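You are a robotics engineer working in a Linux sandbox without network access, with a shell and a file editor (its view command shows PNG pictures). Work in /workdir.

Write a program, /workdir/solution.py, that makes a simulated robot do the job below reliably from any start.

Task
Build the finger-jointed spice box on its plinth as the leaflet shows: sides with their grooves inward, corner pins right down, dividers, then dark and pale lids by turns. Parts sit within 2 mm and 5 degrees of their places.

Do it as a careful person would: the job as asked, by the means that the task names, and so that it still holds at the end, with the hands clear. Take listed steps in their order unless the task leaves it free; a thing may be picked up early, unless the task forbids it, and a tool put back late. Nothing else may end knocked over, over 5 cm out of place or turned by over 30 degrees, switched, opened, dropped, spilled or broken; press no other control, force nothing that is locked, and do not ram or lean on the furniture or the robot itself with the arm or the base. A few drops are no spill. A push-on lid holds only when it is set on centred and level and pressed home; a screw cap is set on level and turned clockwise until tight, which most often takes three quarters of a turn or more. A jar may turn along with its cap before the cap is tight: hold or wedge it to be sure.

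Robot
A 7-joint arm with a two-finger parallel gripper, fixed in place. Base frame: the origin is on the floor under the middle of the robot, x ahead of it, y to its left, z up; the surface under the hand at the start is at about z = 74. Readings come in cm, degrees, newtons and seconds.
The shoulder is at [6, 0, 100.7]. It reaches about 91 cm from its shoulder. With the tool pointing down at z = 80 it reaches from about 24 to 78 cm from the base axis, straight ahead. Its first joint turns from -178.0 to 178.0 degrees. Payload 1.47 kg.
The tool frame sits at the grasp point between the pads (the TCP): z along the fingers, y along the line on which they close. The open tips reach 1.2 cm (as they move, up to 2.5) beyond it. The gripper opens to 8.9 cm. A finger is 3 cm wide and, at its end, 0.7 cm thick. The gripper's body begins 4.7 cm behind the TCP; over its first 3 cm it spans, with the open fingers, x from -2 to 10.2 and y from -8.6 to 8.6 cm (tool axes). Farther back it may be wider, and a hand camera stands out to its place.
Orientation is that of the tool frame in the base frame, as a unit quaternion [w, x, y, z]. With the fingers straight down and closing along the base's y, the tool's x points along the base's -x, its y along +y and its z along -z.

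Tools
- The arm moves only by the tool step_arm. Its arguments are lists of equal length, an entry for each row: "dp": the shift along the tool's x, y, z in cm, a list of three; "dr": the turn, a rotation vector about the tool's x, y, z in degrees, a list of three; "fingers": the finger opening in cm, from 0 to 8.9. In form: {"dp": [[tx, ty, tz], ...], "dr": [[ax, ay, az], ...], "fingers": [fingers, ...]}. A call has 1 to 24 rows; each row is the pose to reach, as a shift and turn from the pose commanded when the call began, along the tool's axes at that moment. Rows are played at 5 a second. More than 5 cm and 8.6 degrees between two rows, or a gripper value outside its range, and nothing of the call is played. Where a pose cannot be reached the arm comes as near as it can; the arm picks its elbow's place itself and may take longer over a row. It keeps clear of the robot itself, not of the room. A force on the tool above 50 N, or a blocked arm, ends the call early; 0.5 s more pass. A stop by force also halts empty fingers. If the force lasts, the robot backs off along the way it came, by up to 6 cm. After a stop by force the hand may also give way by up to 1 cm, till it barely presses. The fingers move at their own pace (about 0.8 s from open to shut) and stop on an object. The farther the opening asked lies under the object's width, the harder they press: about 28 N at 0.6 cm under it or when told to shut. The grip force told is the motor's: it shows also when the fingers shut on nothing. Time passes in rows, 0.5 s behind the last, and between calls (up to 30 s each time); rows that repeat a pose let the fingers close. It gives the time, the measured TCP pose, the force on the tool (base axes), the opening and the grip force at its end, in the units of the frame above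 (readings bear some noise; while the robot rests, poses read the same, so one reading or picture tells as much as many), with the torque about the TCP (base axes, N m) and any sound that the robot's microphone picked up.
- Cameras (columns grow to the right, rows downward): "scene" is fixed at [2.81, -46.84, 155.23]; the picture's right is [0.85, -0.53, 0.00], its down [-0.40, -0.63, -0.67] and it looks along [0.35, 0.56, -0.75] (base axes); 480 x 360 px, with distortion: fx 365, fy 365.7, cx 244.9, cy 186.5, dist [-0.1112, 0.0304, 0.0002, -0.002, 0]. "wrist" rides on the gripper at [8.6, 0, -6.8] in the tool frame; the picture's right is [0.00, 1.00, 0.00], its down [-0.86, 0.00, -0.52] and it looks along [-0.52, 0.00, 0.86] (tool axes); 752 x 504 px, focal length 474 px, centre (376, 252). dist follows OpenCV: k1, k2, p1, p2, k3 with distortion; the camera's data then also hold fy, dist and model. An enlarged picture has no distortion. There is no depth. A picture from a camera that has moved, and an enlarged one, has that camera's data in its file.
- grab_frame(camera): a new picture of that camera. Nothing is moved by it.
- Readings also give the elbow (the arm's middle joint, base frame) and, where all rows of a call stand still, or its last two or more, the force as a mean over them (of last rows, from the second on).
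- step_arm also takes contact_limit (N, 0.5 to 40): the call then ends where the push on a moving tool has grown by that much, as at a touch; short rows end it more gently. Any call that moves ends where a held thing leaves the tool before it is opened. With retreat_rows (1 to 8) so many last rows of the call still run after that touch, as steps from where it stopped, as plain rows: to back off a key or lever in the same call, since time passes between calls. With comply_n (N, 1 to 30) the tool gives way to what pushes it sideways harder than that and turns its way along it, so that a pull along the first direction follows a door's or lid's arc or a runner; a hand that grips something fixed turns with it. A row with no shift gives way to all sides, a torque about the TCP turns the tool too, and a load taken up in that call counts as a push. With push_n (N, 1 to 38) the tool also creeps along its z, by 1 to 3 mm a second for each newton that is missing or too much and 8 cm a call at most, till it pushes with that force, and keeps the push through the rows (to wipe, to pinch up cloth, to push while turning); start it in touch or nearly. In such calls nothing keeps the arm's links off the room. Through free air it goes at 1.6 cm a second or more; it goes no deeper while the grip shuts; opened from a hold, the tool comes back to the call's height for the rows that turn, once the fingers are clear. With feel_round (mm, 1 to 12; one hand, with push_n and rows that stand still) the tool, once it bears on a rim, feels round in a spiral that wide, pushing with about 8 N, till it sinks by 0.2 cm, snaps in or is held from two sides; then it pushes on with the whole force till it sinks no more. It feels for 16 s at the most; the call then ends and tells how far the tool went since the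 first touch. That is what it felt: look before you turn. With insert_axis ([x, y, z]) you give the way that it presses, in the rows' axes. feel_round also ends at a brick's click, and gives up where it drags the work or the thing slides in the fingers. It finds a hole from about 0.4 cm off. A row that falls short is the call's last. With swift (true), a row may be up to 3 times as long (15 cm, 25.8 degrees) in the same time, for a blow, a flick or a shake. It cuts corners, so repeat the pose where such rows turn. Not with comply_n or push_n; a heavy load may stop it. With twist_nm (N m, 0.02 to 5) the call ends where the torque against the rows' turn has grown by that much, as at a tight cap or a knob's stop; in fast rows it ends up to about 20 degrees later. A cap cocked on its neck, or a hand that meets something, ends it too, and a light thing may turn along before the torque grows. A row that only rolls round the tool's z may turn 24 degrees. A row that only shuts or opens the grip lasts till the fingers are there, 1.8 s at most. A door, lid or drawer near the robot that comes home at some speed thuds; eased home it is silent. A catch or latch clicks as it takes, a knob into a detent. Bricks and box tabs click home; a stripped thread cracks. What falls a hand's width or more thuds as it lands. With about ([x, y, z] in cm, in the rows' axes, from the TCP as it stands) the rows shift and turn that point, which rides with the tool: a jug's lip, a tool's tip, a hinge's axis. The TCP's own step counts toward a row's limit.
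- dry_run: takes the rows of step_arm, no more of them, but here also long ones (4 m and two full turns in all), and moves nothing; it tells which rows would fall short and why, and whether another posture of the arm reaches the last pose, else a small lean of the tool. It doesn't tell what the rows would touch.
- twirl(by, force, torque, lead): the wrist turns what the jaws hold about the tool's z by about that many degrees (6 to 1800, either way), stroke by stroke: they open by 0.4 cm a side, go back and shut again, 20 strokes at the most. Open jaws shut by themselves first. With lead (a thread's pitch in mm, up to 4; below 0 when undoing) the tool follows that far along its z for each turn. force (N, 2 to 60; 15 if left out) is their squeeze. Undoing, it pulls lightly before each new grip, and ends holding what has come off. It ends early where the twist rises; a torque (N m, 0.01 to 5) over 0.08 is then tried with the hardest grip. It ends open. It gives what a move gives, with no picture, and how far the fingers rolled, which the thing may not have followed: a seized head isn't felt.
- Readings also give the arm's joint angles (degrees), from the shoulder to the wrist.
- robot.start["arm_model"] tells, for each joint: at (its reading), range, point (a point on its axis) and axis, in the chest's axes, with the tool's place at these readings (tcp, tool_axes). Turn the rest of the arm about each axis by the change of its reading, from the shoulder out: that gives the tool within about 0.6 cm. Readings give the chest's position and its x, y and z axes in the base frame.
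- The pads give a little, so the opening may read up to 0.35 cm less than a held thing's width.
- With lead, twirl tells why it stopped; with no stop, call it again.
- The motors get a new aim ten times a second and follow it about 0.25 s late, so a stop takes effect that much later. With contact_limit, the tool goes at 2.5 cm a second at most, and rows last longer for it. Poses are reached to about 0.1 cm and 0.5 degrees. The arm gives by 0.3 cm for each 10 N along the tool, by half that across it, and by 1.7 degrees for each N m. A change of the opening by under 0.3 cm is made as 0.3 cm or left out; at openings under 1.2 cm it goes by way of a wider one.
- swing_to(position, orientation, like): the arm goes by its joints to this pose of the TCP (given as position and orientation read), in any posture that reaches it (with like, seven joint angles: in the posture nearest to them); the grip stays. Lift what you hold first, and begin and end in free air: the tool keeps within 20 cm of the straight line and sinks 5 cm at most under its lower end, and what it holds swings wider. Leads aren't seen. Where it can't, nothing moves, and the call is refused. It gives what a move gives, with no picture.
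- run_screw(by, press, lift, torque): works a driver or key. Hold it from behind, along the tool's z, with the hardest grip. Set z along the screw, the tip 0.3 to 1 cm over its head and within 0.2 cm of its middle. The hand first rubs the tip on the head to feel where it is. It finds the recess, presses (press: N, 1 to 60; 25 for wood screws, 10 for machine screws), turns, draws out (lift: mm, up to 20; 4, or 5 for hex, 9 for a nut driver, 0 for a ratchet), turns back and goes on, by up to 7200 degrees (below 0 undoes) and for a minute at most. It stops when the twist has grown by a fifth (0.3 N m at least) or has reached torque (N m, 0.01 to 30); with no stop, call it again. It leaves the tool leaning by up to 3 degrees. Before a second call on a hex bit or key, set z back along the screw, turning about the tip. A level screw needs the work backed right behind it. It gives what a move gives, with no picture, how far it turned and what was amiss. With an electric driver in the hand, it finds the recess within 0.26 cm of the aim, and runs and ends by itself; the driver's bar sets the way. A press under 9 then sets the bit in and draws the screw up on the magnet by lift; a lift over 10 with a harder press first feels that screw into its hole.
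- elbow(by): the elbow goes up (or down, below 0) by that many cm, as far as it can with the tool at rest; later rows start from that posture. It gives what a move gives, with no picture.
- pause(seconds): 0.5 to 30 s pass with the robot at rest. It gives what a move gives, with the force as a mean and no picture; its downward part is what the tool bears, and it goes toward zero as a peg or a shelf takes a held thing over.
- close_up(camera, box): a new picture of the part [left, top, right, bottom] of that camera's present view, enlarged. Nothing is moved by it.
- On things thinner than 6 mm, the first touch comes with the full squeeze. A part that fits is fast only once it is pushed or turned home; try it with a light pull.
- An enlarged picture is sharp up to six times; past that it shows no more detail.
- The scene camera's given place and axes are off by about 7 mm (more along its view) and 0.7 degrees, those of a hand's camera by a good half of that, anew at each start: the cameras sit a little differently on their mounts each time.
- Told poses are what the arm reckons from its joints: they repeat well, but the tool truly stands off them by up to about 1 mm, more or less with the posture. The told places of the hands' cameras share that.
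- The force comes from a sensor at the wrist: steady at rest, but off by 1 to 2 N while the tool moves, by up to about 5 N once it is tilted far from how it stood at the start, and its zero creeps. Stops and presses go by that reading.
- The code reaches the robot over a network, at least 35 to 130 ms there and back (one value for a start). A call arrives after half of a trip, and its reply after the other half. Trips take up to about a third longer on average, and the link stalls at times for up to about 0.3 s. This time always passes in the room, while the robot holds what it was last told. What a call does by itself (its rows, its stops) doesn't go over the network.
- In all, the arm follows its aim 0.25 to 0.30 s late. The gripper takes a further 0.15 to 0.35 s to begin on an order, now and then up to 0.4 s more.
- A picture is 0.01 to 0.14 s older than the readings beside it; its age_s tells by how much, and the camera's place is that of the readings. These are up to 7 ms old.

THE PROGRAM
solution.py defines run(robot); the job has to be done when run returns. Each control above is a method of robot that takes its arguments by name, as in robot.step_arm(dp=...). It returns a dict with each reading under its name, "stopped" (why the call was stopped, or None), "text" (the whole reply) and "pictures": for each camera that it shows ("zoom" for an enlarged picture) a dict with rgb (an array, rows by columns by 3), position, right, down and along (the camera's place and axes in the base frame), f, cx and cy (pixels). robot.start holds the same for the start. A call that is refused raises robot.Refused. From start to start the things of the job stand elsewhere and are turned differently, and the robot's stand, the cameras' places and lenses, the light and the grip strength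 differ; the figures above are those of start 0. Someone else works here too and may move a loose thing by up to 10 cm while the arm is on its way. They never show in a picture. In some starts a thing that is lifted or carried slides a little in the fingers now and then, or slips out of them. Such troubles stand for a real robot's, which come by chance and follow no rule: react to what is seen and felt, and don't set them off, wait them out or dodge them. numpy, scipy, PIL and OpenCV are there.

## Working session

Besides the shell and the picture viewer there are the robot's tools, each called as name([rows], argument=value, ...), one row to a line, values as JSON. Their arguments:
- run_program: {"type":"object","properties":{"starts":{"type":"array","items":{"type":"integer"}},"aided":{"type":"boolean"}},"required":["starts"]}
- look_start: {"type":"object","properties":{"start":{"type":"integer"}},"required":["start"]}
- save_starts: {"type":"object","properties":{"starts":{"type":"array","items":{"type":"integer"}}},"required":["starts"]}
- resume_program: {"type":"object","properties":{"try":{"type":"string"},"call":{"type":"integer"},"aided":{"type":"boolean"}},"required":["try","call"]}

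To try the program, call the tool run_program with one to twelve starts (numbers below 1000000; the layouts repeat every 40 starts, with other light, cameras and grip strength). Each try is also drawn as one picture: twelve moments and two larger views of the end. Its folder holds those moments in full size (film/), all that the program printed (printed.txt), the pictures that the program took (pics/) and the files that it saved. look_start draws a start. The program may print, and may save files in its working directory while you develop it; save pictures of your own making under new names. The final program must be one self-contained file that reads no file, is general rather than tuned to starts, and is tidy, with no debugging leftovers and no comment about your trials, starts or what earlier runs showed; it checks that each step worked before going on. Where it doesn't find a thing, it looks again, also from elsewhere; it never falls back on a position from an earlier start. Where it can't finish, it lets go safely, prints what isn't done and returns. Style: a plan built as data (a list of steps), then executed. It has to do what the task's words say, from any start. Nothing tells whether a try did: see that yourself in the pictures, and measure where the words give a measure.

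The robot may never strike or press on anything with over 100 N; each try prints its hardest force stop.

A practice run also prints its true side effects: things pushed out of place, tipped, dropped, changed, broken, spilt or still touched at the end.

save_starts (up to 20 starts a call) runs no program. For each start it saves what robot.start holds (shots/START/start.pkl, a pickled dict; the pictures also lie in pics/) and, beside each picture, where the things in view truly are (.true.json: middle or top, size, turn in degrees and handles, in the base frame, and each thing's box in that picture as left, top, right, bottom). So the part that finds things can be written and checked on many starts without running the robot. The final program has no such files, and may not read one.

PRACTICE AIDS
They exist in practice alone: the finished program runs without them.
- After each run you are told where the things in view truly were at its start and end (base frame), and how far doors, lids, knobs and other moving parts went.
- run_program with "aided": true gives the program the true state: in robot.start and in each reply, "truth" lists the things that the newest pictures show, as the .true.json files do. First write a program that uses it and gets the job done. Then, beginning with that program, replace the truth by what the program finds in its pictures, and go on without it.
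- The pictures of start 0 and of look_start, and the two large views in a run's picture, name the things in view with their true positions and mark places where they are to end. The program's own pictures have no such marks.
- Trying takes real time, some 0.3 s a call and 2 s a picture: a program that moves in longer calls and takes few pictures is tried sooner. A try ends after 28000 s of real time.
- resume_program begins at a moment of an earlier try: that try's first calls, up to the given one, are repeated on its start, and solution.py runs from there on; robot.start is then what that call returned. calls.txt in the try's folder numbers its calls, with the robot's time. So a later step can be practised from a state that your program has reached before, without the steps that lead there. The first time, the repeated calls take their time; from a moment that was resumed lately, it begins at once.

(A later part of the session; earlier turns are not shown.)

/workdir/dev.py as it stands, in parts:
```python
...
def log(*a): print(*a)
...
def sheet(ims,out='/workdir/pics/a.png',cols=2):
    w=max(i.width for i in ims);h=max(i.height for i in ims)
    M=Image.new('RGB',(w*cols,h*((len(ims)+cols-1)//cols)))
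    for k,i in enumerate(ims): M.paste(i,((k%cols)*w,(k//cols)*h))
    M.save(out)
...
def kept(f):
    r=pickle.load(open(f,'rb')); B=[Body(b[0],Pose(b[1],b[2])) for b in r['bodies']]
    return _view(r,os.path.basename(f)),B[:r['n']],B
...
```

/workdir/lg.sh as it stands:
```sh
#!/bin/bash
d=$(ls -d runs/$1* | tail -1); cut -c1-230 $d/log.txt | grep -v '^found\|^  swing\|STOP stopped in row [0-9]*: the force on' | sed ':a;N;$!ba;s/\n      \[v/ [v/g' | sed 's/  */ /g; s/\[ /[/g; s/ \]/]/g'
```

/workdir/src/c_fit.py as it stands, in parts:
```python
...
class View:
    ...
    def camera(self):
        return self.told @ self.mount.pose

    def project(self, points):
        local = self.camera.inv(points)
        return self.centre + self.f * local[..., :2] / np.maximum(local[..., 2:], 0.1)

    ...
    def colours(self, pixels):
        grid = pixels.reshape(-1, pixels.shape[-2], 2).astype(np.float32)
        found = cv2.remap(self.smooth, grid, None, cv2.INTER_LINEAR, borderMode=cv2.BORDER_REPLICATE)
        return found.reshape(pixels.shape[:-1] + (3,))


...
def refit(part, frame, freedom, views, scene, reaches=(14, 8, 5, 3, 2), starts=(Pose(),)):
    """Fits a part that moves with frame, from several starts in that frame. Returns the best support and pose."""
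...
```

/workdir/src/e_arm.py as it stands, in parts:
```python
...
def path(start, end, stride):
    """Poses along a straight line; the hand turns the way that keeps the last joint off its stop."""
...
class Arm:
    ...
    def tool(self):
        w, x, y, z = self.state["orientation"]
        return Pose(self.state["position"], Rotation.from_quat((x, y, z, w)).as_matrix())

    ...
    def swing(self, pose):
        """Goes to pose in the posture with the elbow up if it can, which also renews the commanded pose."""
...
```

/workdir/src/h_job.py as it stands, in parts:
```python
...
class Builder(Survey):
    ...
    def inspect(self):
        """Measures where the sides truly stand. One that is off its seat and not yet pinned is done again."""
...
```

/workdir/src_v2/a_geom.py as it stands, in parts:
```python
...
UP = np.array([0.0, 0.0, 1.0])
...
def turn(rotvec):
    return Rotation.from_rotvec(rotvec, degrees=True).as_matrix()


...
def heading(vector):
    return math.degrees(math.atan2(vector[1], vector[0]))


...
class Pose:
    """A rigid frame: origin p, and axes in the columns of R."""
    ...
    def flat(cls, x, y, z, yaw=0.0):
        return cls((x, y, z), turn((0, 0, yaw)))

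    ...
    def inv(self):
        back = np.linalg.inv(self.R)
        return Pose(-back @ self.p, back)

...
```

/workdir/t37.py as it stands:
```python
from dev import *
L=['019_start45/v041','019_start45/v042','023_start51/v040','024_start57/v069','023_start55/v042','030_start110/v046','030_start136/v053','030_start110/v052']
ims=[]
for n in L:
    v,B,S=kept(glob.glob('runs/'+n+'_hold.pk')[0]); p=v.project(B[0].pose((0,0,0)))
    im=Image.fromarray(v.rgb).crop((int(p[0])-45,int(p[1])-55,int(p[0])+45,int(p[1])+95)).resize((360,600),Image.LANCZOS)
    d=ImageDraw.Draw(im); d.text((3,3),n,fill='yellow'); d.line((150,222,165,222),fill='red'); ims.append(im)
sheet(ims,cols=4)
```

View /workdir/pics/a.png

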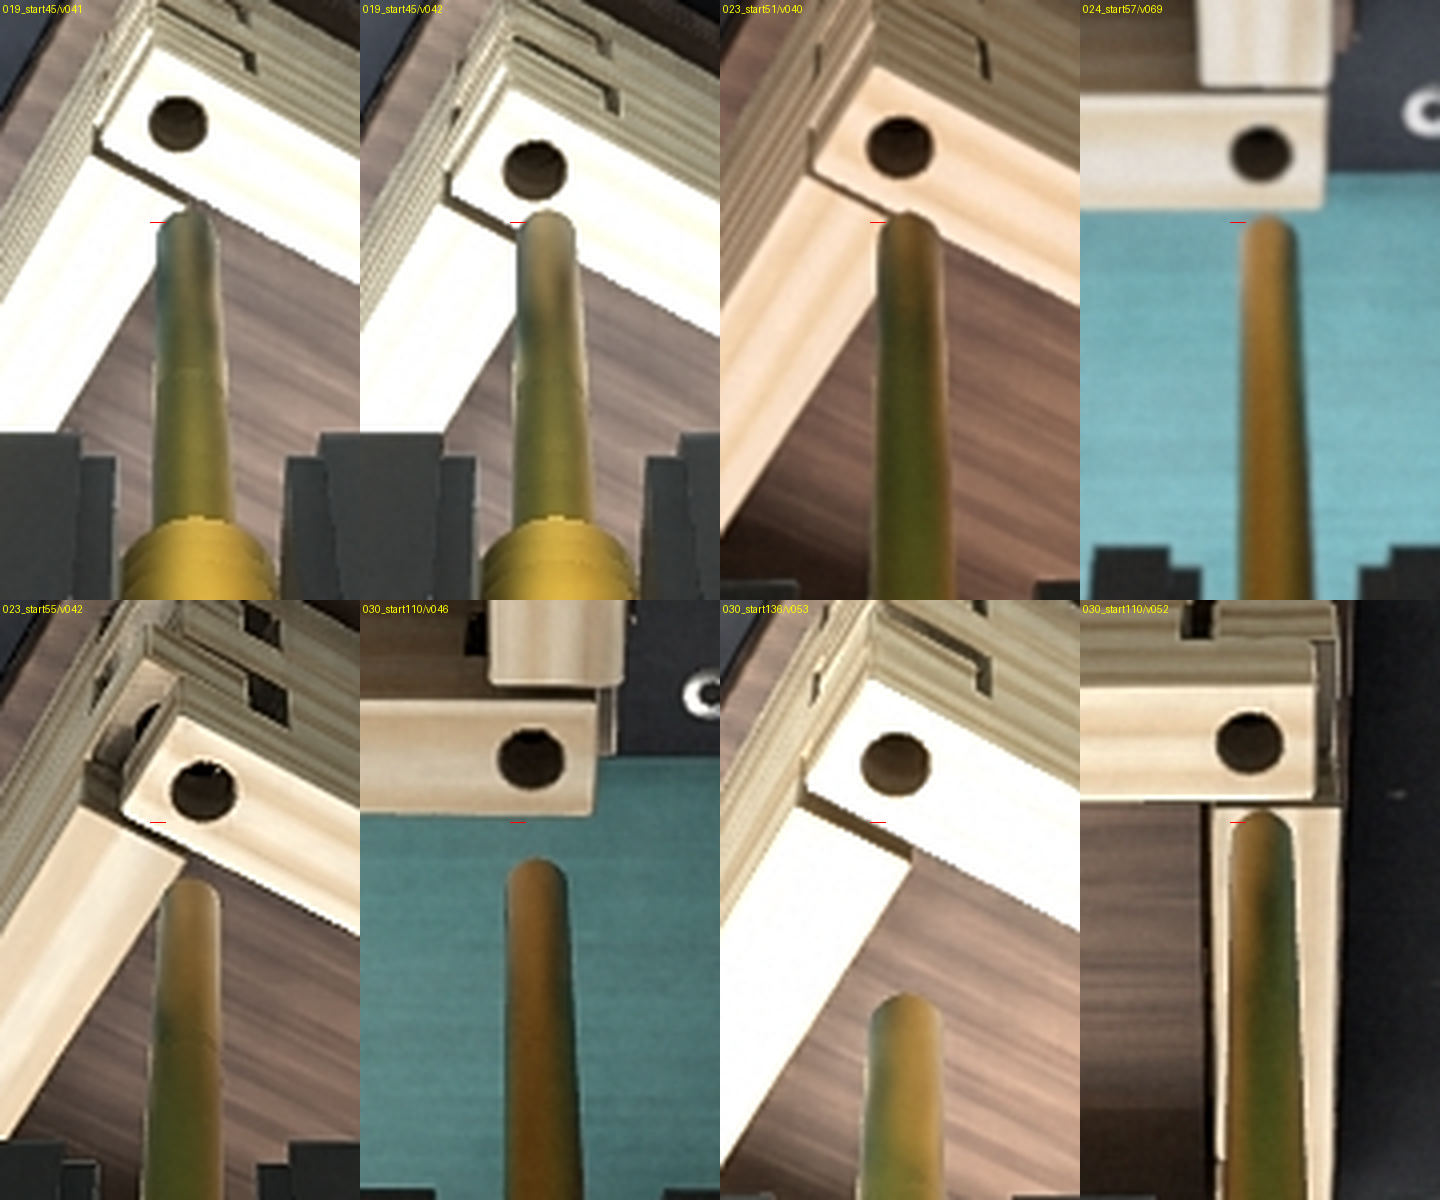

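```bash
cd /workdir && export OMP_NUM_THREADS=1 && cat > t36.py <<'E'
from dev import *
fs=[]
for d in sorted(glob.glob('runs/0[123][0-9]_*')):
    if not os.path.exists(d+'/log.txt') or int(d[5:8])<19: continue
    step=''
    for l in open(d+'/log.txt'):
        if l.startswith('=='): step=l
        if 'pin' in step and '[v' in l:
            fs+=glob.glob(d+'/'+l.split('[')[-1][:4]+'_hold.pk')
def pin_lean(pose, pads, view, z=0.3):
    swings = [pads @ Pose(R=turn((0, lean, 0))) @ pads.inv @ pose for lean in np.arange(-15, 15.1, 0.2)]
    ends = np.array([swing((0, 0, z)) for swing in swings])
    pixels = view.project(ends)
    radius = 0.285 * view.f / view.camera.inv(ends)[:, 2, None, None]
    way = heading(pixels[-1] - pixels[0])
    angles = np.radians(way + np.arange(-70, 71, 10))
    normals = np.column_stack([np.cos(angles), np.sin(angles)])
    inner, outer = (np.log(view.colours(pixels[:, None] + (radius + aside) * normals) + 20) for aside in (-1.2, 1.2))
    steps = np.linalg.norm(outer - inner, axis=2)
    crossed = np.maximum.accumulate(steps[:, 6:9].mean(1))
    score = np.sqrt(steps).mean(1)[5:]**2 - crossed[:-5]
    k = score.argmax()
    return -15 + 0.2 * (k + 5), score[k]
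R=[]
for f in fs:
    v,B,S=kept(f); part=B[0]
    pads = Pose.flat(*v.tool((0, 0, 1.9)), heading(v.tool.R[:, 1]) - 90)
    r=pin_lean(part.pose,pads,v)
    R.append(r); print(f[5:22],'%5.1f %.2f'%r,flush=True)
R=np.array(R); print(np.median(R,0), np.percentile(R,[5,25,75,95],axis=0))
E
python3 t36.py | awk '{printf "%s%s", $0, (NR%4?"  | ":"\n")}'
```

```text
019_start44/v037_  -0.6 0.73  | 019_start44/v038_  -0.6 0.84  | 019_start44/v043_  -0.6 0.30  | 019_start44/v044_  -0.4 1.17
019_start44/v049_  -1.0 0.73  | 019_start44/v050_  -1.0 0.65  | 019_start44/v055_  -0.4 1.32  | 019_start44/v056_  -0.4 1.06
019_start45/v035_  -0.6 0.66  | 019_start45/v036_  -0.6 0.73  | 019_start45/v041_  -0.6 0.52  | 019_start45/v042_  -0.4 0.66
019_start45/v047_  12.2 0.66  | 019_start45/v048_   6.8 0.64  | 019_start45/v053_  -0.6 1.00  | 019_start45/v054_  -0.2 0.70
019_start46/v035_  -0.8 0.72  | 019_start46/v036_  -0.6 0.86  | 019_start46/v041_  -0.4 0.52  | 019_start46/v042_  -0.6 0.70
019_start46/v047_  -0.6 0.52  | 019_start46/v048_  -0.6 0.54  | 019_start46/v053_  -0.8 1.14  | 019_start46/v054_  -1.0 0.60
019_start47/v035_  -0.6 0.66  | 019_start47/v036_  -0.4 0.98  | 019_start47/v041_  11.8 0.63  | 019_start47/v042_  -0.4 1.11
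019_start47/v047_  12.0 0.74  | 019_start47/v048_  -0.4 0.71  | 019_start47/v053_  -0.4 1.14  | 019_start47/v054_   6.6 0.80
023_start48/v035_  -0.4 0.62  | 023_start48/v040_   8.2 0.53  | 023_start48/v045_   8.0 0.44  | 023_start48/v050_  -0.6 0.75
023_start49/v041_   8.0 0.71  | 023_start49/v046_  -0.4 0.81  | 023_start49/v051_  -0.6 0.47  | 023_start49/v056_  -0.4 0.90
023_start50/v035_  -0.8 0.60  | 023_start50/v040_  -0.4 1.09  | 023_start50/v045_  -0.4 0.57  | 023_start50/v050_  -0.6 1.11
023_start51/v035_  -0.4 0.72  | 023_start51/v040_  -0.4 1.05  | 023_start51/v045_  -0.2 0.46  | 023_start51/v050_  -0.6 0.62
023_start52/v036_  -0.4 0.94  | 023_start52/v041_  -0.4 1.03  | 023_start52/v046_  -0.4 0.50  | 023_start52/v051_   0.4 0.68
023_start53/v036_  -0.4 0.58  | 023_start53/v041_  -0.6 1.07  | 023_start53/v046_   7.6 0.61  | 023_start53/v051_  -0.6 0.86
023_start54/v035_  -0.8 0.50  | 023_start54/v040_   7.8 0.74  | 023_start54/v045_  -0.8 0.47  | 023_start54/v050_  -0.8 0.99
023_start55/v035_  -0.4 0.74  | 023_start55/v040_  -0.4 0.91  | 023_start55/v041_   6.8 0.77  | 023_start55/v042_  -5.8 0.37
023_start55/v043_  -8.6 0.51  | 023_start55/v044_  -4.8 0.36  | 023_start55/v054_  -0.4 1.08  | 023_start55/v055_  -3.2 0.56
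024_start56/v035_   7.2 0.72  | 024_start56/v040_  -0.4 0.74  | 024_start56/v045_   7.4 0.60  | 024_start56/v050_  -0.6 0.35
024_start57/v059_  -0.8 0.59  | 024_start57/v064_  -0.8 0.72  | 024_start57/v069_   6.6 0.33  | 024_start57/v074_   0.0 0.50
024_start58/v047_  -0.4 0.56  | 024_start58/v052_  -0.6 0.97  | 024_start58/v057_   7.0 0.61  | 024_start58/v062_  -0.8 0.52
024_start59/v037_   8.0 0.67  | 024_start59/v042_  -0.6 0.75  | 024_start59/v047_  -0.8 0.31  | 024_start59/v052_  -0.6 1.04
025_start60/v047_  -0.2 1.04  | 025_start60/v056_  -0.4 1.06  | 025_start60/v061_  -0.4 0.87  | 025_start60/v070_  -1.2 0.87
025_start96/v043_  -0.4 0.70  | 025_start96/v048_   0.2 0.99  | 025_start96/v053_  -1.4 0.52  | 025_start96/v058_   0.0 1.12
030_start110/v035  -0.2 1.08  | 030_start110/v040   0.0 1.15  | 030_start110/v045  -0.6 0.48  | 030_start110/v046  -4.4 0.54
030_start110/v047  -7.6 0.58  | 030_start110/v052  -0.4 0.79  | 030_start136/v042  -0.4 0.78  | 030_start136/v052   7.2 0.39
030_start136/v053 -14.0 0.23  | 030_start136/v058   7.0 0.58  | 030_start136/v063   8.0 0.56  | [-0.4    0.701] [[-4.28   0.363]
 [-0.6    0.561]  |  [-0.2    0.885]  |  [ 8.     1.124]]  | 
```

```bash
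cd /workdir && export OMP_NUM_THREADS=1 && for w in 2 3; do sed "s/- crossed\[:-5\]/- $w*crossed[:-5]/" t36.py > t36b.py; python3 t36b.py | awk '{ if ($2<-1.3 || $2>0.5 || $3<0.1) printf "%s | ", $0}'; echo; echo; done
sed "s/\*\*2 - crossed\[:-5\]/**2 \/ (0.1+crossed[:-5])/" t36.py > t36b.py; python3 t36b.py | awk '{ if ($2<-1.3 || $2>0.5 || $3<1.5) printf "%s | ", $0}'
```

```text
023_start55/v041_  -2.6 0.30 | 023_start55/v042_  -5.8 0.28 | 023_start55/v043_  -8.6 0.39 | 023_start55/v044_  -8.6 0.24 | 023_start55/v055_  -3.2 0.44 | 025_start96/v053_  -1.4 0.42 | 030_start110/v046  -4.4 0.47 | 030_start110/v047  -7.6 0.51 | 030_start136/v052 -11.8 0.18 | 030_start136/v053 -14.0 0.09 | [-0.6    0.571] [[-5.66   0.24 ] |  [-0.8    0.437] |  [-0.4    0.785] |  [-0.2    1.032]] | 

019_start44/v043_ -12.8 0.12 | 023_start55/v041_  -2.6 0.21 | 023_start55/v042_  -5.8 0.19 | 023_start55/v043_  -8.6 0.27 | 023_start55/v044_  -8.6 0.17 | 023_start55/v055_  -3.2 0.32 | 024_start56/v050_ -14.0 0.19 | 025_start96/v053_  -1.4 0.32 | 030_start110/v046  -4.4 0.40 | 030_start110/v047  -7.6 0.44 | 030_start136/v052 -11.8 0.15 | 030_start136/v053 -14.0 -0.05 |  [-0.8    0.335] |  [-0.4    0.705] |  [-0.2    0.924]] | 

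023_start55/v041_  -2.6 2.54 | 023_start55/v042_  -5.8 2.43 | 023_start55/v043_  -8.6 2.85 | 023_start55/v044_  -8.6 2.24 | 023_start55/v055_  -3.2 3.11 | 024_start56/v050_ -14.0 2.13 | 025_start96/v053_  -1.4 3.08 | 030_start110/v046  -4.4 3.55 | 030_start110/v047  -7.6 3.81 | 030_start136/v052 -11.8 1.86 | 030_start136/v053 -14.0 1.54 | [-0.6    3.808] [[-7.42   2.24 ] |  [-0.8    3.186] |  [-0.4    4.951] |  [-0.2    6.24 ]] | 
```

```bash
cd /workdir && export OMP_NUM_THREADS=1 && sed -i "s#^L=.*#L=['030_start136/v052','030_start136/v053','019_start44/v043','024_start56/v050']#" t37.py && python3 t37.py; ./lg.sh 030_start136 | sed -n '/corner pin 2/,/corner pin 3/p' | cut -c1-200
```

```text
== corner pin 2 412.1
 (state 6)
choice 0.0 True [51.55 -22.59 74.45] [0. 0. 150.] grasp [-0. 0. 9.82] [0. 180. 0.] 1.1 goal [11.45 -5.9 -0.9] [-0. -0. 120.]
 sight 0.87 [0.03 0.05 -0.05] [0.13 -0.06 -0.01] [v044]
 sight 0.96 [0.02 0. 0.] [0. -0.03 -0.01] [v045]
 gripped 1.08 20.8 [-0.2 -0.2 0.] [v046]
 lined up [-0.12 0.06 0.] [-0.09 0. 0.]
 STOP stopped in row 10: the held thing left t [-0.2 0.1 -0.3] 0.0
TROUBLE stopped in row 10: the held thing left the tool; the commanded pose is now the measured one
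DROPPED pin [55.06 13.85 95.5] in box frame [-6.41 1.8 19.34]
== corner pin 2 433.7
 (state 7)
 examine pin [54.54 6.36 73.86] [v047]
 identify [(0.73, 0.2), (0.71, 0.2), (0.73, 0.2), (0.72, 0.2), (0.25, -0.17)]
 level 0.726 0.614 6.248
 truth [([46.7, -17.8, 78.8], -90.0, 0), ([51.5, -17.8, 78.8], -90.0, 0), ([50.9, 31.8, 79.7], -28.0, 0), ([54.5, 7.4, 79.7], -52.0, 7), ([55.3, -7.2, 75.6], -90.0, 0), ([83.8, -22.6, 75.6], -107.0, 0
 inspect [-0. -0.12]1.0 [0.05 0.01]1.0 [0.04 -0.07]1.0 [0.01 -0.06]1.0 [v048]
choice 0.1 True [54.6 7.73 75.24] [-0. -0. -161.9] grasp [-0. 0. 9.82] [0. 180. 0.] 1.1 goal [11.45 -5.9 -0.9] [-0. -0. 120.]
 sight 0.5 [-0. -0.02 -0.] [0.06 -0.01 -0.] [v049]
 sight 0.59 [-0. 0.02 -0.02] [0.05 -0.01 -0.01] [v050]
 gripped 1.12 20.9 [0.4 -1.6 0.] [v051]
 lined up [-0.1 0.06 0.] [-0.09 -0.01 0.]
 box [-0. 0.06] -0.016 [v052]
 lowered (0, 0, 0) 4.302 [0.1 -0.1 -0.2] [0.02, -0.02, 0.01] aim-tool [-0. -0.01 0.27]
 box [0.05 0.01] -0.297 [v053]
 lowered (0, 0.09, 0) 0.672 [-2.6 -2.1 10.4] [0.11, -0.11, -0.01] aim-tool [-0.24 -0.07 -0.52]
 pressed 2.5 True -0.019 0.005 [-0.4 -0.3 0.6]
 inspect [0.03 -0.13]1.0 [0.06 0.12]1.0 [0.07 -0.06]1.0 [-0.02 -0.01]1.0 [v054]
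== corner pin 3 537.8
```

View /workdir/pics/a.png

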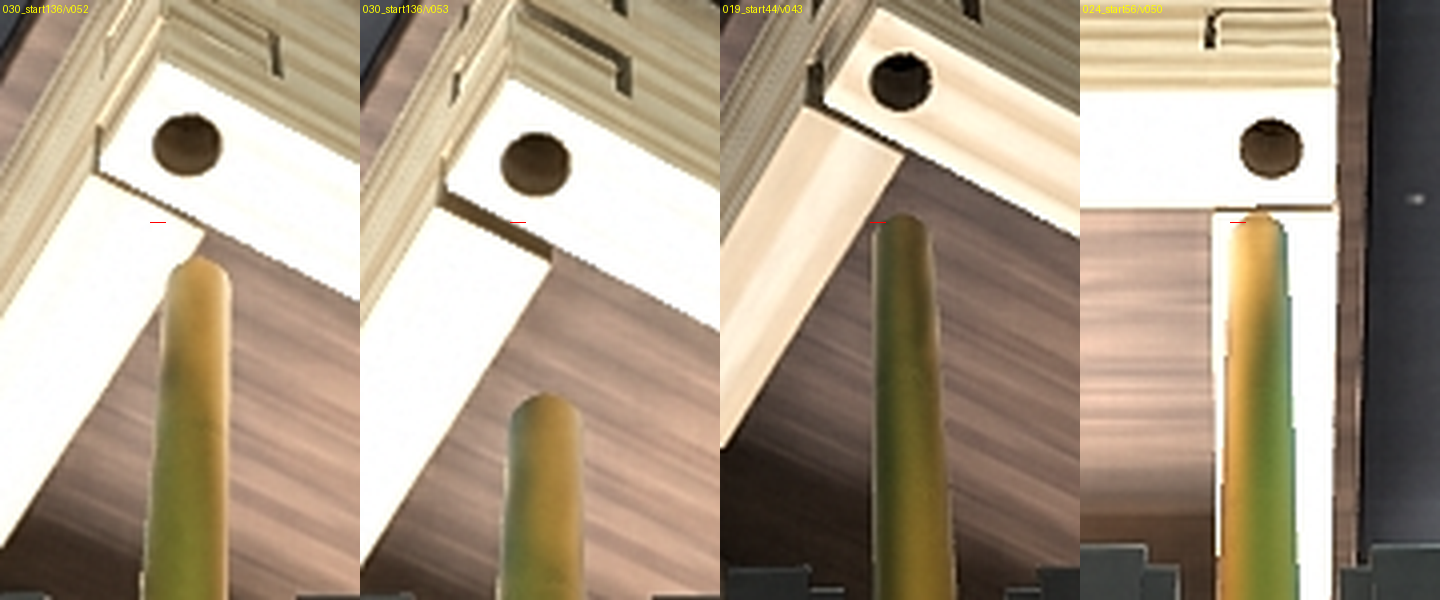

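```bash
cd /workdir && export OMP_NUM_THREADS=1 && ls runs/030_start136 | grep -v '^v\|^state' ; python3 - <<'E'
from dev import *
for r in ('030_start136','030_start110'):
    f=sorted(glob.glob(f'runs/{r}/v*inspect.pk'))[-1]; v,B,S=kept(f)
    for t in v.truth:
        if 'pin' in t['name'] and 'block' not in t['name']: print(r, B[0].pose.inv(t['centre']), t.get('tilt'))
E
for a in 40 50; do for w in 1.5 2 3; do sed "s/- crossed\[:-5\]/- $w*crossed[:-5]/; s/np.arange(-70, 71, 10)/np.linspace(-$a, $a, 15)/" t36.py > t36b.py; echo "== $a $w"; python3 t36b.py | awk '{ if ($2<-1.3 || $2>0.5 || $3<0.1) printf "%s | ", $0}'; echo; done; done
```

```text
calls.txt
film
film.png
log.txt
pics
printed.txt
solution.py
030_start136 [-11.469   5.939   3.418] 0
030_start136 [-11.469  -5.861   3.418] 0
030_start136 [11.531  5.839  3.518] 0
030_start136 [11.531 -5.961  3.518] 0
030_start136 [2.831 0.039 7.118] 0
030_start136 [-8.269  0.039  7.118] 0
030_start110 [-11.306   7.042   3.515] 5
030_start110 [11.495  5.85   3.515] 0
030_start110 [11.499 -5.95   3.515] 0
030_start110 [-11.401  -5.958   3.415] 0
030_start110 [-8.203 -0.057  7.115] 0
030_start110 [ 2.797 -0.053  7.115] 0
== 40 1.5
023_start55/v041_  -2.2 0.35 | 023_start55/v042_  -3.2 0.36 | 023_start55/v043_  -8.6 0.54 | 023_start55/v044_  -8.6 0.28 | 023_start55/v055_   3.8 0.65 | 025_start96/v053_  -1.4 0.55 | 030_start110/v046  -4.4 0.55 | 030_start110/v047  -7.6 0.55 | 030_start110/v052   0.8 0.69 | 030_start136/v052  -4.4 0.23 | 030_start136/v053 -14.0 0.14 | 030_start136/v063   1.2 0.52 | [-0.6    0.654] [[-4.28   0.312] |  [-0.7    0.503] |  [-0.4    0.861] | 
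== 40 2
023_start55/v041_  -2.2 0.28 | 023_start55/v042_  -5.6 0.29 | 023_start55/v043_  -8.6 0.47 | 023_start55/v044_  -8.6 0.25 | 023_start55/v055_   3.8 0.48 | 025_start96/v053_  -1.4 0.49 | 030_start110/v046  -4.4 0.51 | 030_start110/v047  -7.6 0.51 | 030_start110/v052   0.8 0.57 | 030_start136/v052  -4.4 0.18 | 030_start136/v053 -14.0 0.07 | 030_start136/v063   1.2 0.23 | [-0.6    0.602] [[-4.4    0.256] |  [-0.7    0.453] |  [-0.4    0.816] | 
== 40 3
023_start55/v041_  -2.2 0.16 | 023_start55/v042_  -5.6 0.19 | 023_start55/v043_  -8.6 0.33 | 023_start55/v044_  -8.6 0.19 | 023_start55/v055_  -3.2 0.26 | 025_start96/v053_  -1.4 0.38 | 030_start110/v046  -4.4 0.44 | 030_start110/v047  -7.6 0.43 | 030_start110/v052   0.8 0.33 | 030_start136/v052 -12.0 0.09 | 030_start136/v053 -14.0 -0.06 | 030_start136/v063  -0.4 0.08 | [-0.6    0.508] [[-5.48   0.143] |  [-0.8    0.351] |  [-0.4    0.719] | 
== 50 1.5
023_start52/v051_   0.6 0.66 | 023_start55/v041_  -2.4 0.35 | 023_start55/v042_  -5.6 0.33 | 023_start55/v043_  -8.6 0.54 | 023_start55/v044_  -8.6 0.27 | 023_start55/v055_  -3.2 0.46 | 025_start96/v053_  -1.4 0.53 | 030_start110/v046  -4.4 0.54 | 030_start110/v047  -7.6 0.55 | 030_start136/v052  -4.4 0.18 | 030_start136/v053 -14.0 0.16 | [-0.6    0.658] [[-4.4    0.302] |  [-0.8    0.486] |  [-0.4    0.848] | 
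== 50 2
023_start52/v051_   0.6 0.55 | 023_start55/v041_  -2.4 0.29 | 023_start55/v042_  -5.6 0.28 | 023_start55/v043_  -8.6 0.47 | 023_start55/v044_  -8.6 0.24 | 023_start55/v055_  -3.2 0.40 | 025_start96/v053_  -1.4 0.47 | 030_start110/v046  -4.4 0.51 | 030_start110/v047  -7.6 0.51 | 030_start136/v052 -11.8 0.15 | 030_start136/v053 -14.0 0.09 | [-0.6    0.608] [[-5.48   0.256] |  [-0.8    0.444] |  [-0.4    0.803] |  [-0.02   1.101]] | 
== 50 3
023_start55/v041_  -2.4 0.17 | 023_start55/v042_  -5.6 0.19 | 023_start55/v043_  -8.6 0.34 | 023_start55/v044_  -8.6 0.17 | 023_start55/v055_  -3.2 0.28 | 024_start56/v050_ -14.0 0.11 | 025_start96/v053_  -1.4 0.37 | 030_start110/v046  -4.4 0.43 | 030_start110/v047  -7.6 0.43 | 030_start136/v052 -11.8 0.12 | 030_start136/v053 -14.0 -0.04 |  [-0.8    0.355] |  [-0.4    0.716] |  [-0.2    0.999]] | 
```

```bash
cd /workdir && ./lg.sh 030_start110 | sed -n '/right short side/,/corner pin 4/p' | cut -c1-200; export OMP_NUM_THREADS=1; cat > t37.py <<'E'
from dev import *
L=['030_start136/v052','030_start136/v053','030_start110/v045','030_start110/v046','030_start110/v047','023_start55/v043']
ims=[]
for n in L:
    v,B,S=kept(glob.glob('runs/'+n+'_hold.pk')[0]); p=v.project(B[0].pose((0,0,0)))
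    im=Image.fromarray(v.rgb).crop((int(p[0])-45,int(p[1])-55,int(p[0])+45,int(p[1])+215)).resize((270,810),Image.LANCZOS)
    d=ImageDraw.Draw(im); d.text((3,3),n,fill='yellow'); ims.append(im)
sheet(ims,cols=6)
E
python3 t37.py
```

```text
== right short side 212.2
 (state 3)
choice 0.1 True [34.05 42.38 74.3] [-0. -0. 83.3] grasp [-0. -0. 6.22] [180. -0. 0.] 1.4 goal [-11.45 0. 0.] [-0. -0. -90.]
 sight 0.95 [-0. 0.05 0.] [0.06 0.1 0.07] [v025]
 sight 0.98 [0.03 0.01 0.06] [0.05 -0.17 0.03] [v026]
 gripped 1.4 28.3 [0.5 0.1 0.4] [v027]
 lined up [-0.01 0. 0.] [-0.11 0.07 0.]
 hold 0.93 0.69 [0. 0.04 0.02] [-0.02 0.1 -0.11]
 box [0.03 -0.04] -0.101 [v028]
 hold 0.93 0.82 [-0. 0.01 0.01] [-0.02 0.04 -0.07]
 box [0.03 -0.02] -0.068 [v029]
 hold 0.95 0.88 [-0. 0. 0.01] [-0.01 0.03 -0.03]
 box [0.04 -0.02] -0.081 [v030]
 ledge True -0.004 [0.2 0.5 0.5] aim-tool [-0.01 -0.02 -0.01]
 slid True [0.3 0.8 1.4] [-0.03 -0.14 0.09]
 inspect [0.01 -0.02]1.0 [0.07 0.13]1.0 [0.14 0.06]1.0 [-0.26 0.1]1.0 [v031]
== corner pin 1 257.3
 (state 4)
choice 0.1 True [37.41 -26.51 74.5] [-0. 0. 150.] grasp [-0. 0. 9.82] [0. 180. 0.] 1.1 goal [11.45 5.9 -0.9] [-0. -0. 120.]
 sight 0.84 [0.03 0.01 -0.08] [0.04 -0.07 -0.01] [v032]
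 sight 0.93 [-0. 0. 0.06] [0.05 0. 0.03] [v033]
 gripped 1.09 27.9 [0.5 0.4 0.4] [v034]
 lined up [0.09 -0.14 0.] [-0.03 -0.18 0.]
 box [-0.01 -0.02] -0.029 [v035]
 lowered (0, 0, 0) 0.142 [0.4 0.6 0.6] [-0.11, 0.07, 0.0] aim-tool [-0.02 0.01 0.01]
 pressed 2.5 True -0.036 -0.033 [0.2 0.5 0.9]
 inspect [0.03 -0.02]1.0 [0.08 0.08]1.0 [0.14 -0.01]1.0 [-0.24 0.11]1.0 [v036]
== corner pin 2 308.4
 (state 5)
choice 0.1 True [32.56 -31.24 74.49] [0. 0. 120.] grasp [-0. 0. 9.82] [0. 180. 0.] 1.1 goal [11.45 -5.9 -0.9] [-0. -0. 120.]
 sight 0.72 [-0.01 0.01 -0.05] [0.05 -0.05 -0.03] [v037]
 sight 0.87 [0.03 0. 0.02] [0.05 -0.01 -0.] [v038]
 gripped 1.09 28.0 [0.4 0.9 0.6] [v039]
 lined up [-0.03 -0.01 0.] [-0.1 -0.15 0.]
 box [-0.02 -0.01] -0.043 [v040]
 lowered (0, 0, 0) 0.161 [0.5 0.1 0.6] [-0.1, 0.05, 0.0] aim-tool [0.03 0.02 -0.01]
 pressed 2.5 True -0.058 -0.043 [0.5 0.6 0.9]
 inspect [0.07 -0.03]1.0 [0.08 0.06]1.0 [0.07 -0.02]1.0 [-0.26 0.1]1.0 [v041]
== corner pin 3 360.7
 (state 6)
choice 0.1 True [32.56 -26.47 74.5] [0. -0. 150.] grasp [-0. 0. 9.82] [0. 180. 0.] 1.1 goal [-11.45 5.9 -0.9] [-0. 0. 90.]
 sight 0.74 [-0.01 -0.01 -0.05] [0.11 -0.05 -0.01] [v042]
 sight 0.83 [0.01 0. 0.03] [0.06 -0.04 0.02] [v043]
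 gripped 1.09 27.9 [0.7 0.6 0.5] [v044]
 lined up [0.13 -0.08 0.] [0.1 0.27 0.]
 box [0.03 -0.01] -0.021 [v045]
 lowered (0, 0, 0) 5.608 [0.8 0.5 0.7] [-0.07, 0.13, -0.01] aim-tool [0. 0. -0.02]
 box [0.03 0.05] -0.066 [v046]
 lowered (0, 0.09, 0) 6.788 [1. 0.5 1.2] [-0.06, 0.12, 0.0] aim-tool [0. 0. -0.04]
 box [0.01 0.06] -0.129 [v047]
 lowered (0, -0.09, 0) 0.408 [-5. 0.3 5.1] [-0.12, 0.26, 0.01] aim-tool [0.15 -0. -0.26]
 pressed 2.5 True 0.079 0.097 [0.5 0.6 0.9]
 inspect [0.1 -0.17]1.0 [-0. 0.03]0.9 [0.08 0.03]1.0 [-0.25 -0.29]1.0 [v048]
== corner pin 4 425.5
 pushed right short side [0.01 -0.04 -0.] [1.4 0.6 0.5]
 inspect [0.08 -0.08]1.0 [0.06 0.06]1.0 [0.07 0.02]1.0 [-0.01 -0.04]1.0 [v099]
```

View /workdir/pics/a.png

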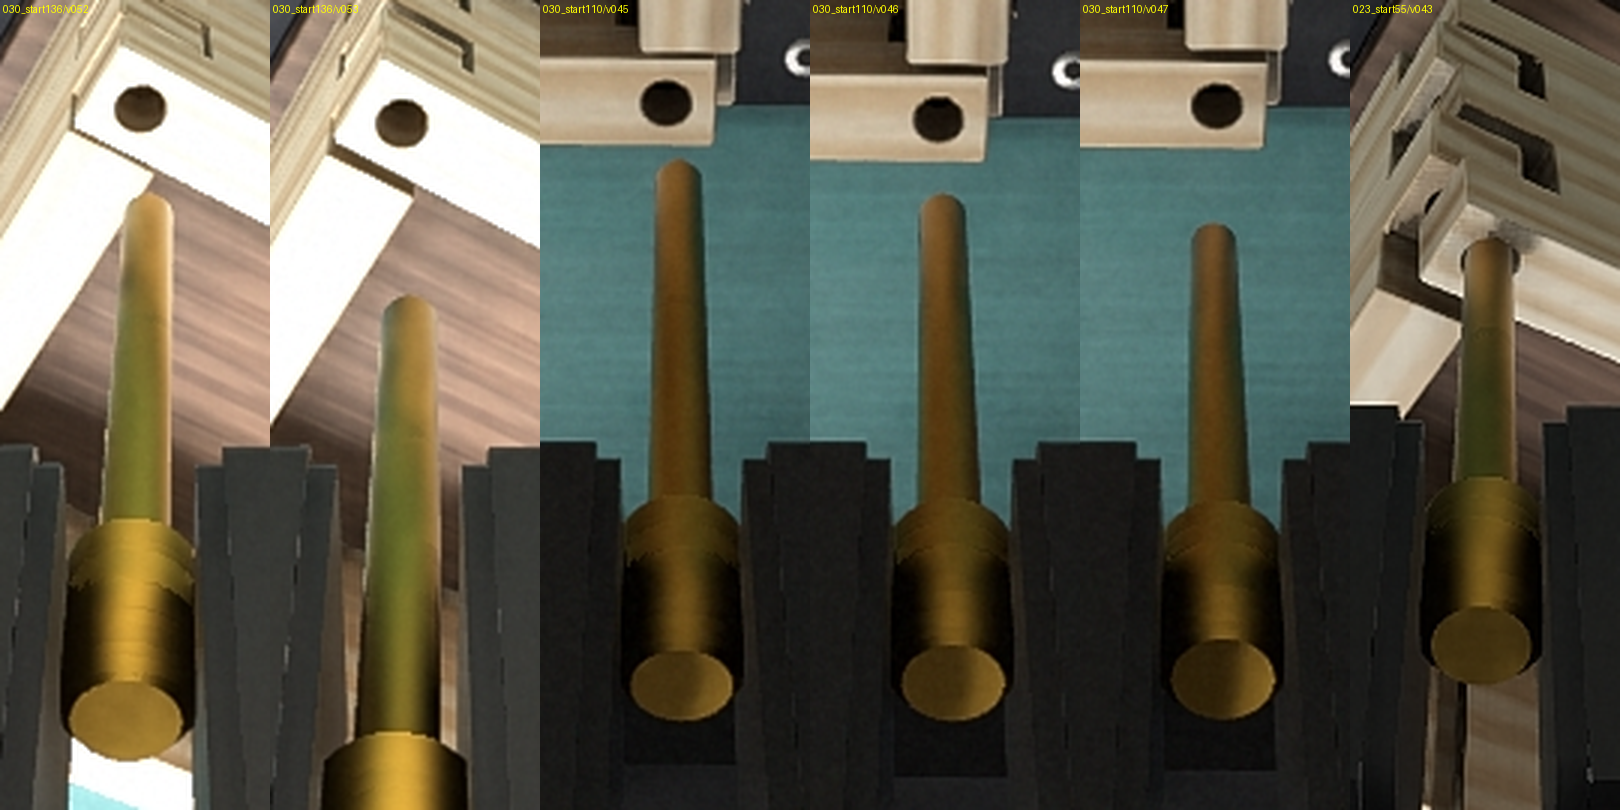

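```bash
cd /workdir && export OMP_NUM_THREADS=1 && cat > t38.py <<'E'
from dev import *
import time
fs=[]
for d in sorted(glob.glob('runs/0[123][0-9]_*')):
    if not os.path.exists(d+'/log.txt') or int(d[5:8])<19: continue
    step=''
    for l in open(d+'/log.txt'):
        if l.startswith('=='): step=l
        if 'pin' in step and '[v' in l:
            fs+=glob.glob(d+'/'+l.split('[')[-1][:4]+'_hold.pk')
def swung(pin, pads, view):
    leans = np.arange(-14, 14, 0.2)
    poses = [pads @ Pose(R=turn((0, lean, 0))) @ pads.inv @ pin for lean in leans]
    ends = np.array([pose((0, 0, 0.37)) for pose in poses])
    pixels, radii = view.project(ends)[:, None], 0.285 * view.f / view.camera.inv(ends)[:, 2, None, None]
    angles = np.radians(heading((pixels[-1] - pixels[0])[0]) + np.linspace(-50, 50, 15))
    normals = np.column_stack([np.cos(angles), np.sin(angles)])
    inner, outer = (np.log(view.colours(pixels + (radii + aside) * normals) + 20) for aside in (-1.2, 1.2))
    steps = np.linalg.norm(outer - inner, axis=2)
    crossed = np.maximum.accumulate(steps[:, 6:9].mean(1))
    score = np.sqrt(steps[5:]).mean(1) ** 2 - 1.5 * crossed[:-5]
    return leans[5 + score.argmax()], score.max()
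fr=(0,0,0.1,0,0,0); slips=tuple(Pose(z*UP) for z in np.arange(-0.6,3.3,0.15))
for f in fs[int(sys.argv[1])::2]:
    v,B,S=kept(f); part=B[0]; t=time.time(); p0=part.pose
    pads = Pose.flat(*v.tool((0, 0, 1.9)), heading(v.tool.R[:, 1]) - 90)
    firm = refit(part, pads, fr, [v], S, (6, 3, 2))
    slid = refit(part, pads, fr, [v], S, (4, 2), slips)
    part.pose = (slid if slid[0] > firm[0] + 0.15 else firm)[1]
    print(f[5:22],'firm %.2f %.2f slid %.2f %.2f'%(firm[0],(firm[1].p-p0.p)[2],slid[0],(slid[1].p-p0.p)[2]),'lean %5.1f %.2f'%swung(part.pose,pads,v),flush=True)
E
(python3 t38.py 0 > o0.txt & python3 t38.py 1 > o1.txt; wait); sort o0.txt o1.txt | awk '{printf "%s%s", $0, (NR%2?"  | ":"\n")}'
```

```text
019_start44/v037_ firm 0.80 0.00 slid 0.81 -0.01 lean  -0.4 0.66  | 019_start44/v038_ firm 0.81 -0.01 slid 0.81 -0.01 lean  -0.4 0.82
019_start44/v043_ firm 0.65 -0.02 slid 0.66 -0.03 lean  -0.4 0.30  | 019_start44/v044_ firm 0.66 -0.02 slid 0.71 -0.04 lean  -0.4 1.19
019_start44/v049_ firm 0.66 0.02 slid 0.65 0.02 lean  -0.6 0.72  | 019_start44/v050_ firm 0.77 0.02 slid 0.77 0.02 lean  -0.6 0.67
019_start44/v055_ firm 0.86 -0.03 slid 0.88 0.01 lean  -0.2 1.37  | 019_start44/v056_ firm 0.89 -0.03 slid 0.90 -0.05 lean  -0.2 0.96
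019_start45/v035_ firm 0.90 -0.00 slid 0.89 0.00 lean  -0.4 0.65  | 019_start45/v036_ firm 0.86 -0.04 slid 0.86 -0.04 lean  -0.4 0.71
019_start45/v041_ firm 0.75 -0.03 slid 0.78 -0.12 lean  -0.4 0.41  | 019_start45/v042_ firm 0.83 -0.12 slid 0.85 -0.13 lean  -0.4 0.62
019_start45/v047_ firm 0.68 -0.00 slid 0.70 -0.01 lean  -0.4 0.61  | 019_start45/v048_ firm 0.68 -0.01 slid 0.67 -0.01 lean  -0.4 0.53
019_start45/v053_ firm 0.86 0.00 slid 0.87 0.00 lean  -0.4 1.02  | 019_start45/v054_ firm 0.81 -0.02 slid 0.81 -0.02 lean  -0.2 0.67
019_start46/v035_ firm 0.78 0.01 slid 0.79 -0.03 lean  -0.4 0.66  | 019_start46/v036_ firm 0.79 -0.01 slid 0.80 -0.05 lean  -0.4 0.86
019_start46/v041_ firm 0.58 -0.06 slid 0.57 -0.05 lean  -0.4 0.35  | 019_start46/v042_ firm 0.74 0.01 slid 0.74 0.01 lean  -0.4 0.69
019_start46/v047_ firm 0.78 -0.03 slid 0.78 -0.03 lean  -0.4 0.48  | 019_start46/v048_ firm 0.70 -0.05 slid 0.72 -0.04 lean  -0.6 0.47
019_start46/v053_ firm 0.88 0.02 slid 0.88 0.02 lean  -0.6 1.15  | 019_start46/v054_ firm 0.84 -0.04 slid 0.84 -0.04 lean   0.4 0.61
019_start47/v035_ firm 0.80 -0.03 slid 0.81 -0.03 lean  -0.4 0.65  | 019_start47/v036_ firm 0.81 -0.04 slid 0.81 -0.06 lean  -0.4 0.98
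019_start47/v041_ firm 0.51 -0.04 slid 0.51 -0.04 lean  -0.2 0.38  | 019_start47/v042_ firm 0.53 -0.04 slid 0.60 -0.11 lean  -0.2 0.97
019_start47/v047_ firm 0.87 -0.04 slid 0.86 -0.04 lean  -0.4 0.50  | 019_start47/v048_ firm 0.77 -0.04 slid 0.77 -0.04 lean  -0.2 0.75
019_start47/v053_ firm 0.84 -0.05 slid 0.86 -0.08 lean  -0.4 1.16  | 019_start47/v054_ firm 0.77 -0.03 slid 0.80 -0.14 lean  -0.0 0.72
023_start48/v035_ firm 0.74 -0.01 slid 0.74 0.03 lean  -0.2 0.57  | 023_start48/v040_ firm 0.72 0.06 slid 0.73 0.04 lean  -0.2 0.49
023_start48/v045_ firm 0.74 -0.01 slid 0.76 -0.01 lean  -0.4 0.39  | 023_start48/v050_ firm 0.96 0.00 slid 0.96 0.00 lean  -0.4 0.79
023_start49/v041_ firm 0.59 0.00 slid 0.59 0.00 lean  -0.2 0.60  | 023_start49/v046_ firm 0.58 -0.02 slid 0.59 -0.11 lean  -0.2 0.84
023_start49/v051_ firm 0.77 0.00 slid 0.77 0.00 lean  -0.4 0.44  | 023_start49/v056_ firm 0.80 -0.00 slid 0.80 -0.00 lean  -0.2 0.82
023_start50/v035_ firm 0.61 0.08 slid 0.62 0.07 lean  -0.2 0.54  | 023_start50/v040_ firm 0.64 -0.00 slid 0.69 -0.08 lean  -0.2 1.14
023_start50/v045_ firm 0.75 0.00 slid 0.75 0.00 lean  -0.2 0.57  | 023_start50/v050_ firm 0.82 0.03 slid 0.83 0.02 lean  -0.2 1.11
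023_start51/v035_ firm 0.82 -0.04 slid 0.82 -0.05 lean  -0.2 0.70  | 023_start51/v040_ firm 0.69 -0.07 slid 0.70 -0.10 lean  -0.4 1.02
023_start51/v045_ firm 0.48 0.00 slid 0.48 0.00 lean  -0.0 0.48  | 023_start51/v050_ firm 0.83 0.02 slid 0.83 0.02 lean  -0.2 0.76
023_start52/v036_ firm 0.70 0.04 slid 0.73 0.03 lean  -0.0 0.90  | 023_start52/v041_ firm 0.70 -0.02 slid 0.69 -0.02 lean  -0.2 1.00
023_start52/v046_ firm 0.80 0.01 slid 0.82 0.03 lean  -0.2 0.48  | 023_start52/v051_ firm 0.88 -0.01 slid 0.88 -0.01 lean   0.8 0.71
023_start53/v036_ firm 0.63 0.01 slid 0.63 0.01 lean  -0.0 0.55  | 023_start53/v041_ firm 0.77 -0.02 slid 0.79 -0.09 lean  -0.4 1.04
023_start53/v046_ firm 0.79 0.01 slid 0.79 0.02 lean  -0.4 0.51  | 023_start53/v051_ firm 0.88 0.04 slid 0.89 0.06 lean  -0.2 0.84
023_start54/v035_ firm 0.78 0.04 slid 0.79 0.04 lean  -0.4 0.46  | 023_start54/v040_ firm 0.51 -0.10 slid 0.56 -0.16 lean  -0.4 0.62
023_start54/v045_ firm 0.90 0.02 slid 0.92 0.03 lean  -0.4 0.42  | 023_start54/v050_ firm 0.90 0.04 slid 0.90 0.04 lean  -0.4 1.03
023_start55/v035_ firm 0.79 0.02 slid 0.80 0.02 lean  -0.2 0.72  | 023_start55/v040_ firm 0.78 -0.00 slid 0.77 0.00 lean  -0.2 0.99
023_start55/v041_ firm 0.61 0.04 slid 0.60 0.04 lean  -2.0 0.35  | 023_start55/v042_ firm 0.44 0.04 slid 0.48 0.69 lean  -5.2 0.33
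023_start55/v043_ firm 0.56 0.08 slid 0.55 0.08 lean  -8.2 0.54  | 023_start55/v044_ firm 0.34 0.05 slid 0.36 1.09 lean  -8.2 0.28
023_start55/v054_ firm 0.50 0.07 slid 0.47 0.06 lean   0.2 0.82  | 023_start55/v055_ firm 0.32 -0.00 slid 0.33 0.89 lean  -3.0 0.45
024_start56/v035_ firm 0.60 0.02 slid 0.62 0.02 lean  -0.0 0.68  | 024_start56/v040_ firm 0.68 -0.05 slid 0.70 -0.09 lean  -0.4 0.79
024_start56/v045_ firm 0.62 -0.02 slid 0.62 -0.01 lean  -0.2 0.44  | 024_start56/v050_ firm 0.78 -0.03 slid 0.78 -0.03 lean   0.4 0.37
024_start57/v059_ firm 0.77 0.05 slid 0.77 0.05 lean  -0.4 0.55  | 024_start57/v064_ firm 0.61 -0.00 slid 0.67 -0.11 lean  -0.6 0.73
024_start57/v069_ firm 0.52 0.04 slid 0.52 0.04 lean  -0.8 0.30  | 024_start57/v074_ firm 0.79 -0.03 slid 0.80 -0.03 lean   0.2 0.43
024_start58/v047_ firm 0.68 -0.03 slid 0.68 -0.03 lean  -0.2 0.55  | 024_start58/v052_ firm 0.67 0.00 slid 0.66 0.00 lean  -0.4 0.98
024_start58/v057_ firm 0.72 -0.00 slid 0.70 -0.00 lean  -0.6 0.49  | 024_start58/v062_ firm 0.86 -0.00 slid 0.86 -0.00 lean  -0.6 0.44
024_start59/v037_ firm 0.62 0.02 slid 0.62 0.02 lean  -0.0 0.63  | 024_start59/v042_ firm 0.51 0.04 slid 0.51 -0.17 lean  -0.2 0.75
024_start59/v047_ firm 0.64 0.03 slid 0.65 0.04 lean  -0.4 0.28  | 024_start59/v052_ firm 0.83 0.01 slid 0.83 0.00 lean  -0.4 1.03
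025_start60/v047_ firm 0.78 0.00 slid 0.82 0.02 lean  -0.0 1.01  | 025_start60/v056_ firm 0.63 -0.01 slid 0.63 -0.22 lean  -0.2 1.11
025_start60/v061_ firm 0.65 -0.06 slid 0.65 -0.05 lean  -0.4 0.93  | 025_start60/v070_ firm 0.87 0.04 slid 0.87 0.04 lean  -0.8 0.84
025_start96/v043_ firm 0.78 0.02 slid 0.80 0.02 lean  -0.0 0.70  | 025_start96/v048_ firm 0.68 -0.13 slid 0.68 -0.27 lean  -0.0 0.97
025_start96/v053_ firm 0.71 0.04 slid 0.70 0.04 lean  -1.0 0.53  | 025_start96/v058_ firm 0.88 -0.12 slid 0.90 -0.12 lean  -0.2 1.17
030_start110/v035 firm 0.85 -0.01 slid 0.85 -0.01 lean  -0.0 1.08  | 030_start110/v040 firm 0.20 -0.01 slid 0.39 -0.17 lean  -0.4 1.22
030_start110/v045 firm 0.65 0.02 slid 0.64 0.02 lean  -0.2 0.48  | 030_start110/v046 firm 0.62 0.03 slid 0.64 0.03 lean  -4.0 0.52
030_start110/v047 firm 0.46 0.00 slid 0.50 1.68 lean  -7.4 0.54  | 030_start110/v052 firm 0.88 -0.01 slid 0.88 -0.01 lean  -0.2 0.63
030_start136/v042 firm 0.66 0.02 slid 0.65 0.02 lean  -0.0 0.76  | 030_start136/v052 firm 0.51 0.06 slid 0.51 0.06 lean  -3.8 0.17
030_start136/v053 firm 0.28 -0.05 slid 0.57 3.17 lean  -0.6 0.37  | 030_start136/v058 firm 0.78 0.02 slid 0.80 0.02 lean  -0.4 0.51
030_start136/v063 firm 0.78 -0.05 slid 0.79 -0.05 lean  -0.4 0.33  | 
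```

```bash
cd /workdir && grep -h '^choice.* 1.1 goal' runs/0{17,18,19,2,3}*/log.txt | sed 's/.*grasp//; s/1.1 goal.*//; s/  */ /g; s/-0\. /0. /g' | sort | uniq -c; cat t29.py
```

```text
      1  [ 0.24 0. 10.04] [ 0. -170. -0.] 
      3  [0. 0. 9.75] [ 0. 180. 0.] 
     91  [0. 0. 9.82] [ 0. 180. 0.] 
      3  [2.49 0. 8.9 ] [ 0. -120. -0.] 
      2  [2.49 0. 8.9 ] [155.9 0. -90. ] 
from dev import *
for s in range(40):
    t=json.load(open(f'shots/{s}/pics/000_scene.true.json')); t=t if isinstance(t,list) else t['things']
    B=bodies_of(t); out=[]
    for b in B:
        if b.kind=='long divider' : pass
        b.stand=Body(LOOKS[b.kind][0].stand,b.pose)
    order=list(HANDLING)
    for b in B:
        obst=[x for x in B if order.index(x.kind)>order.index(b.kind)]+[x.stand for x in B if x.stand.kind!='mat']+[Body('bench',Pose((0,0,74)))]
        G=seating_grasps(b.kind)
        c=[(min(g.effort(p,obst) for p in twins(b.kind,b.pose)[:2 if b.kind!='pin' else 12])+g.cost,g) for g in G]
        e,g=min(c,key=lambda x:x[0])
        if e>5: out.append(f"{b.kind} r={np.linalg.norm(b.pose.p[:2]-(6,0)):.0f} e={e:.1f} gc={g.cost:.1f}")
    print(s,len(B),*out,sep=' | ')
```

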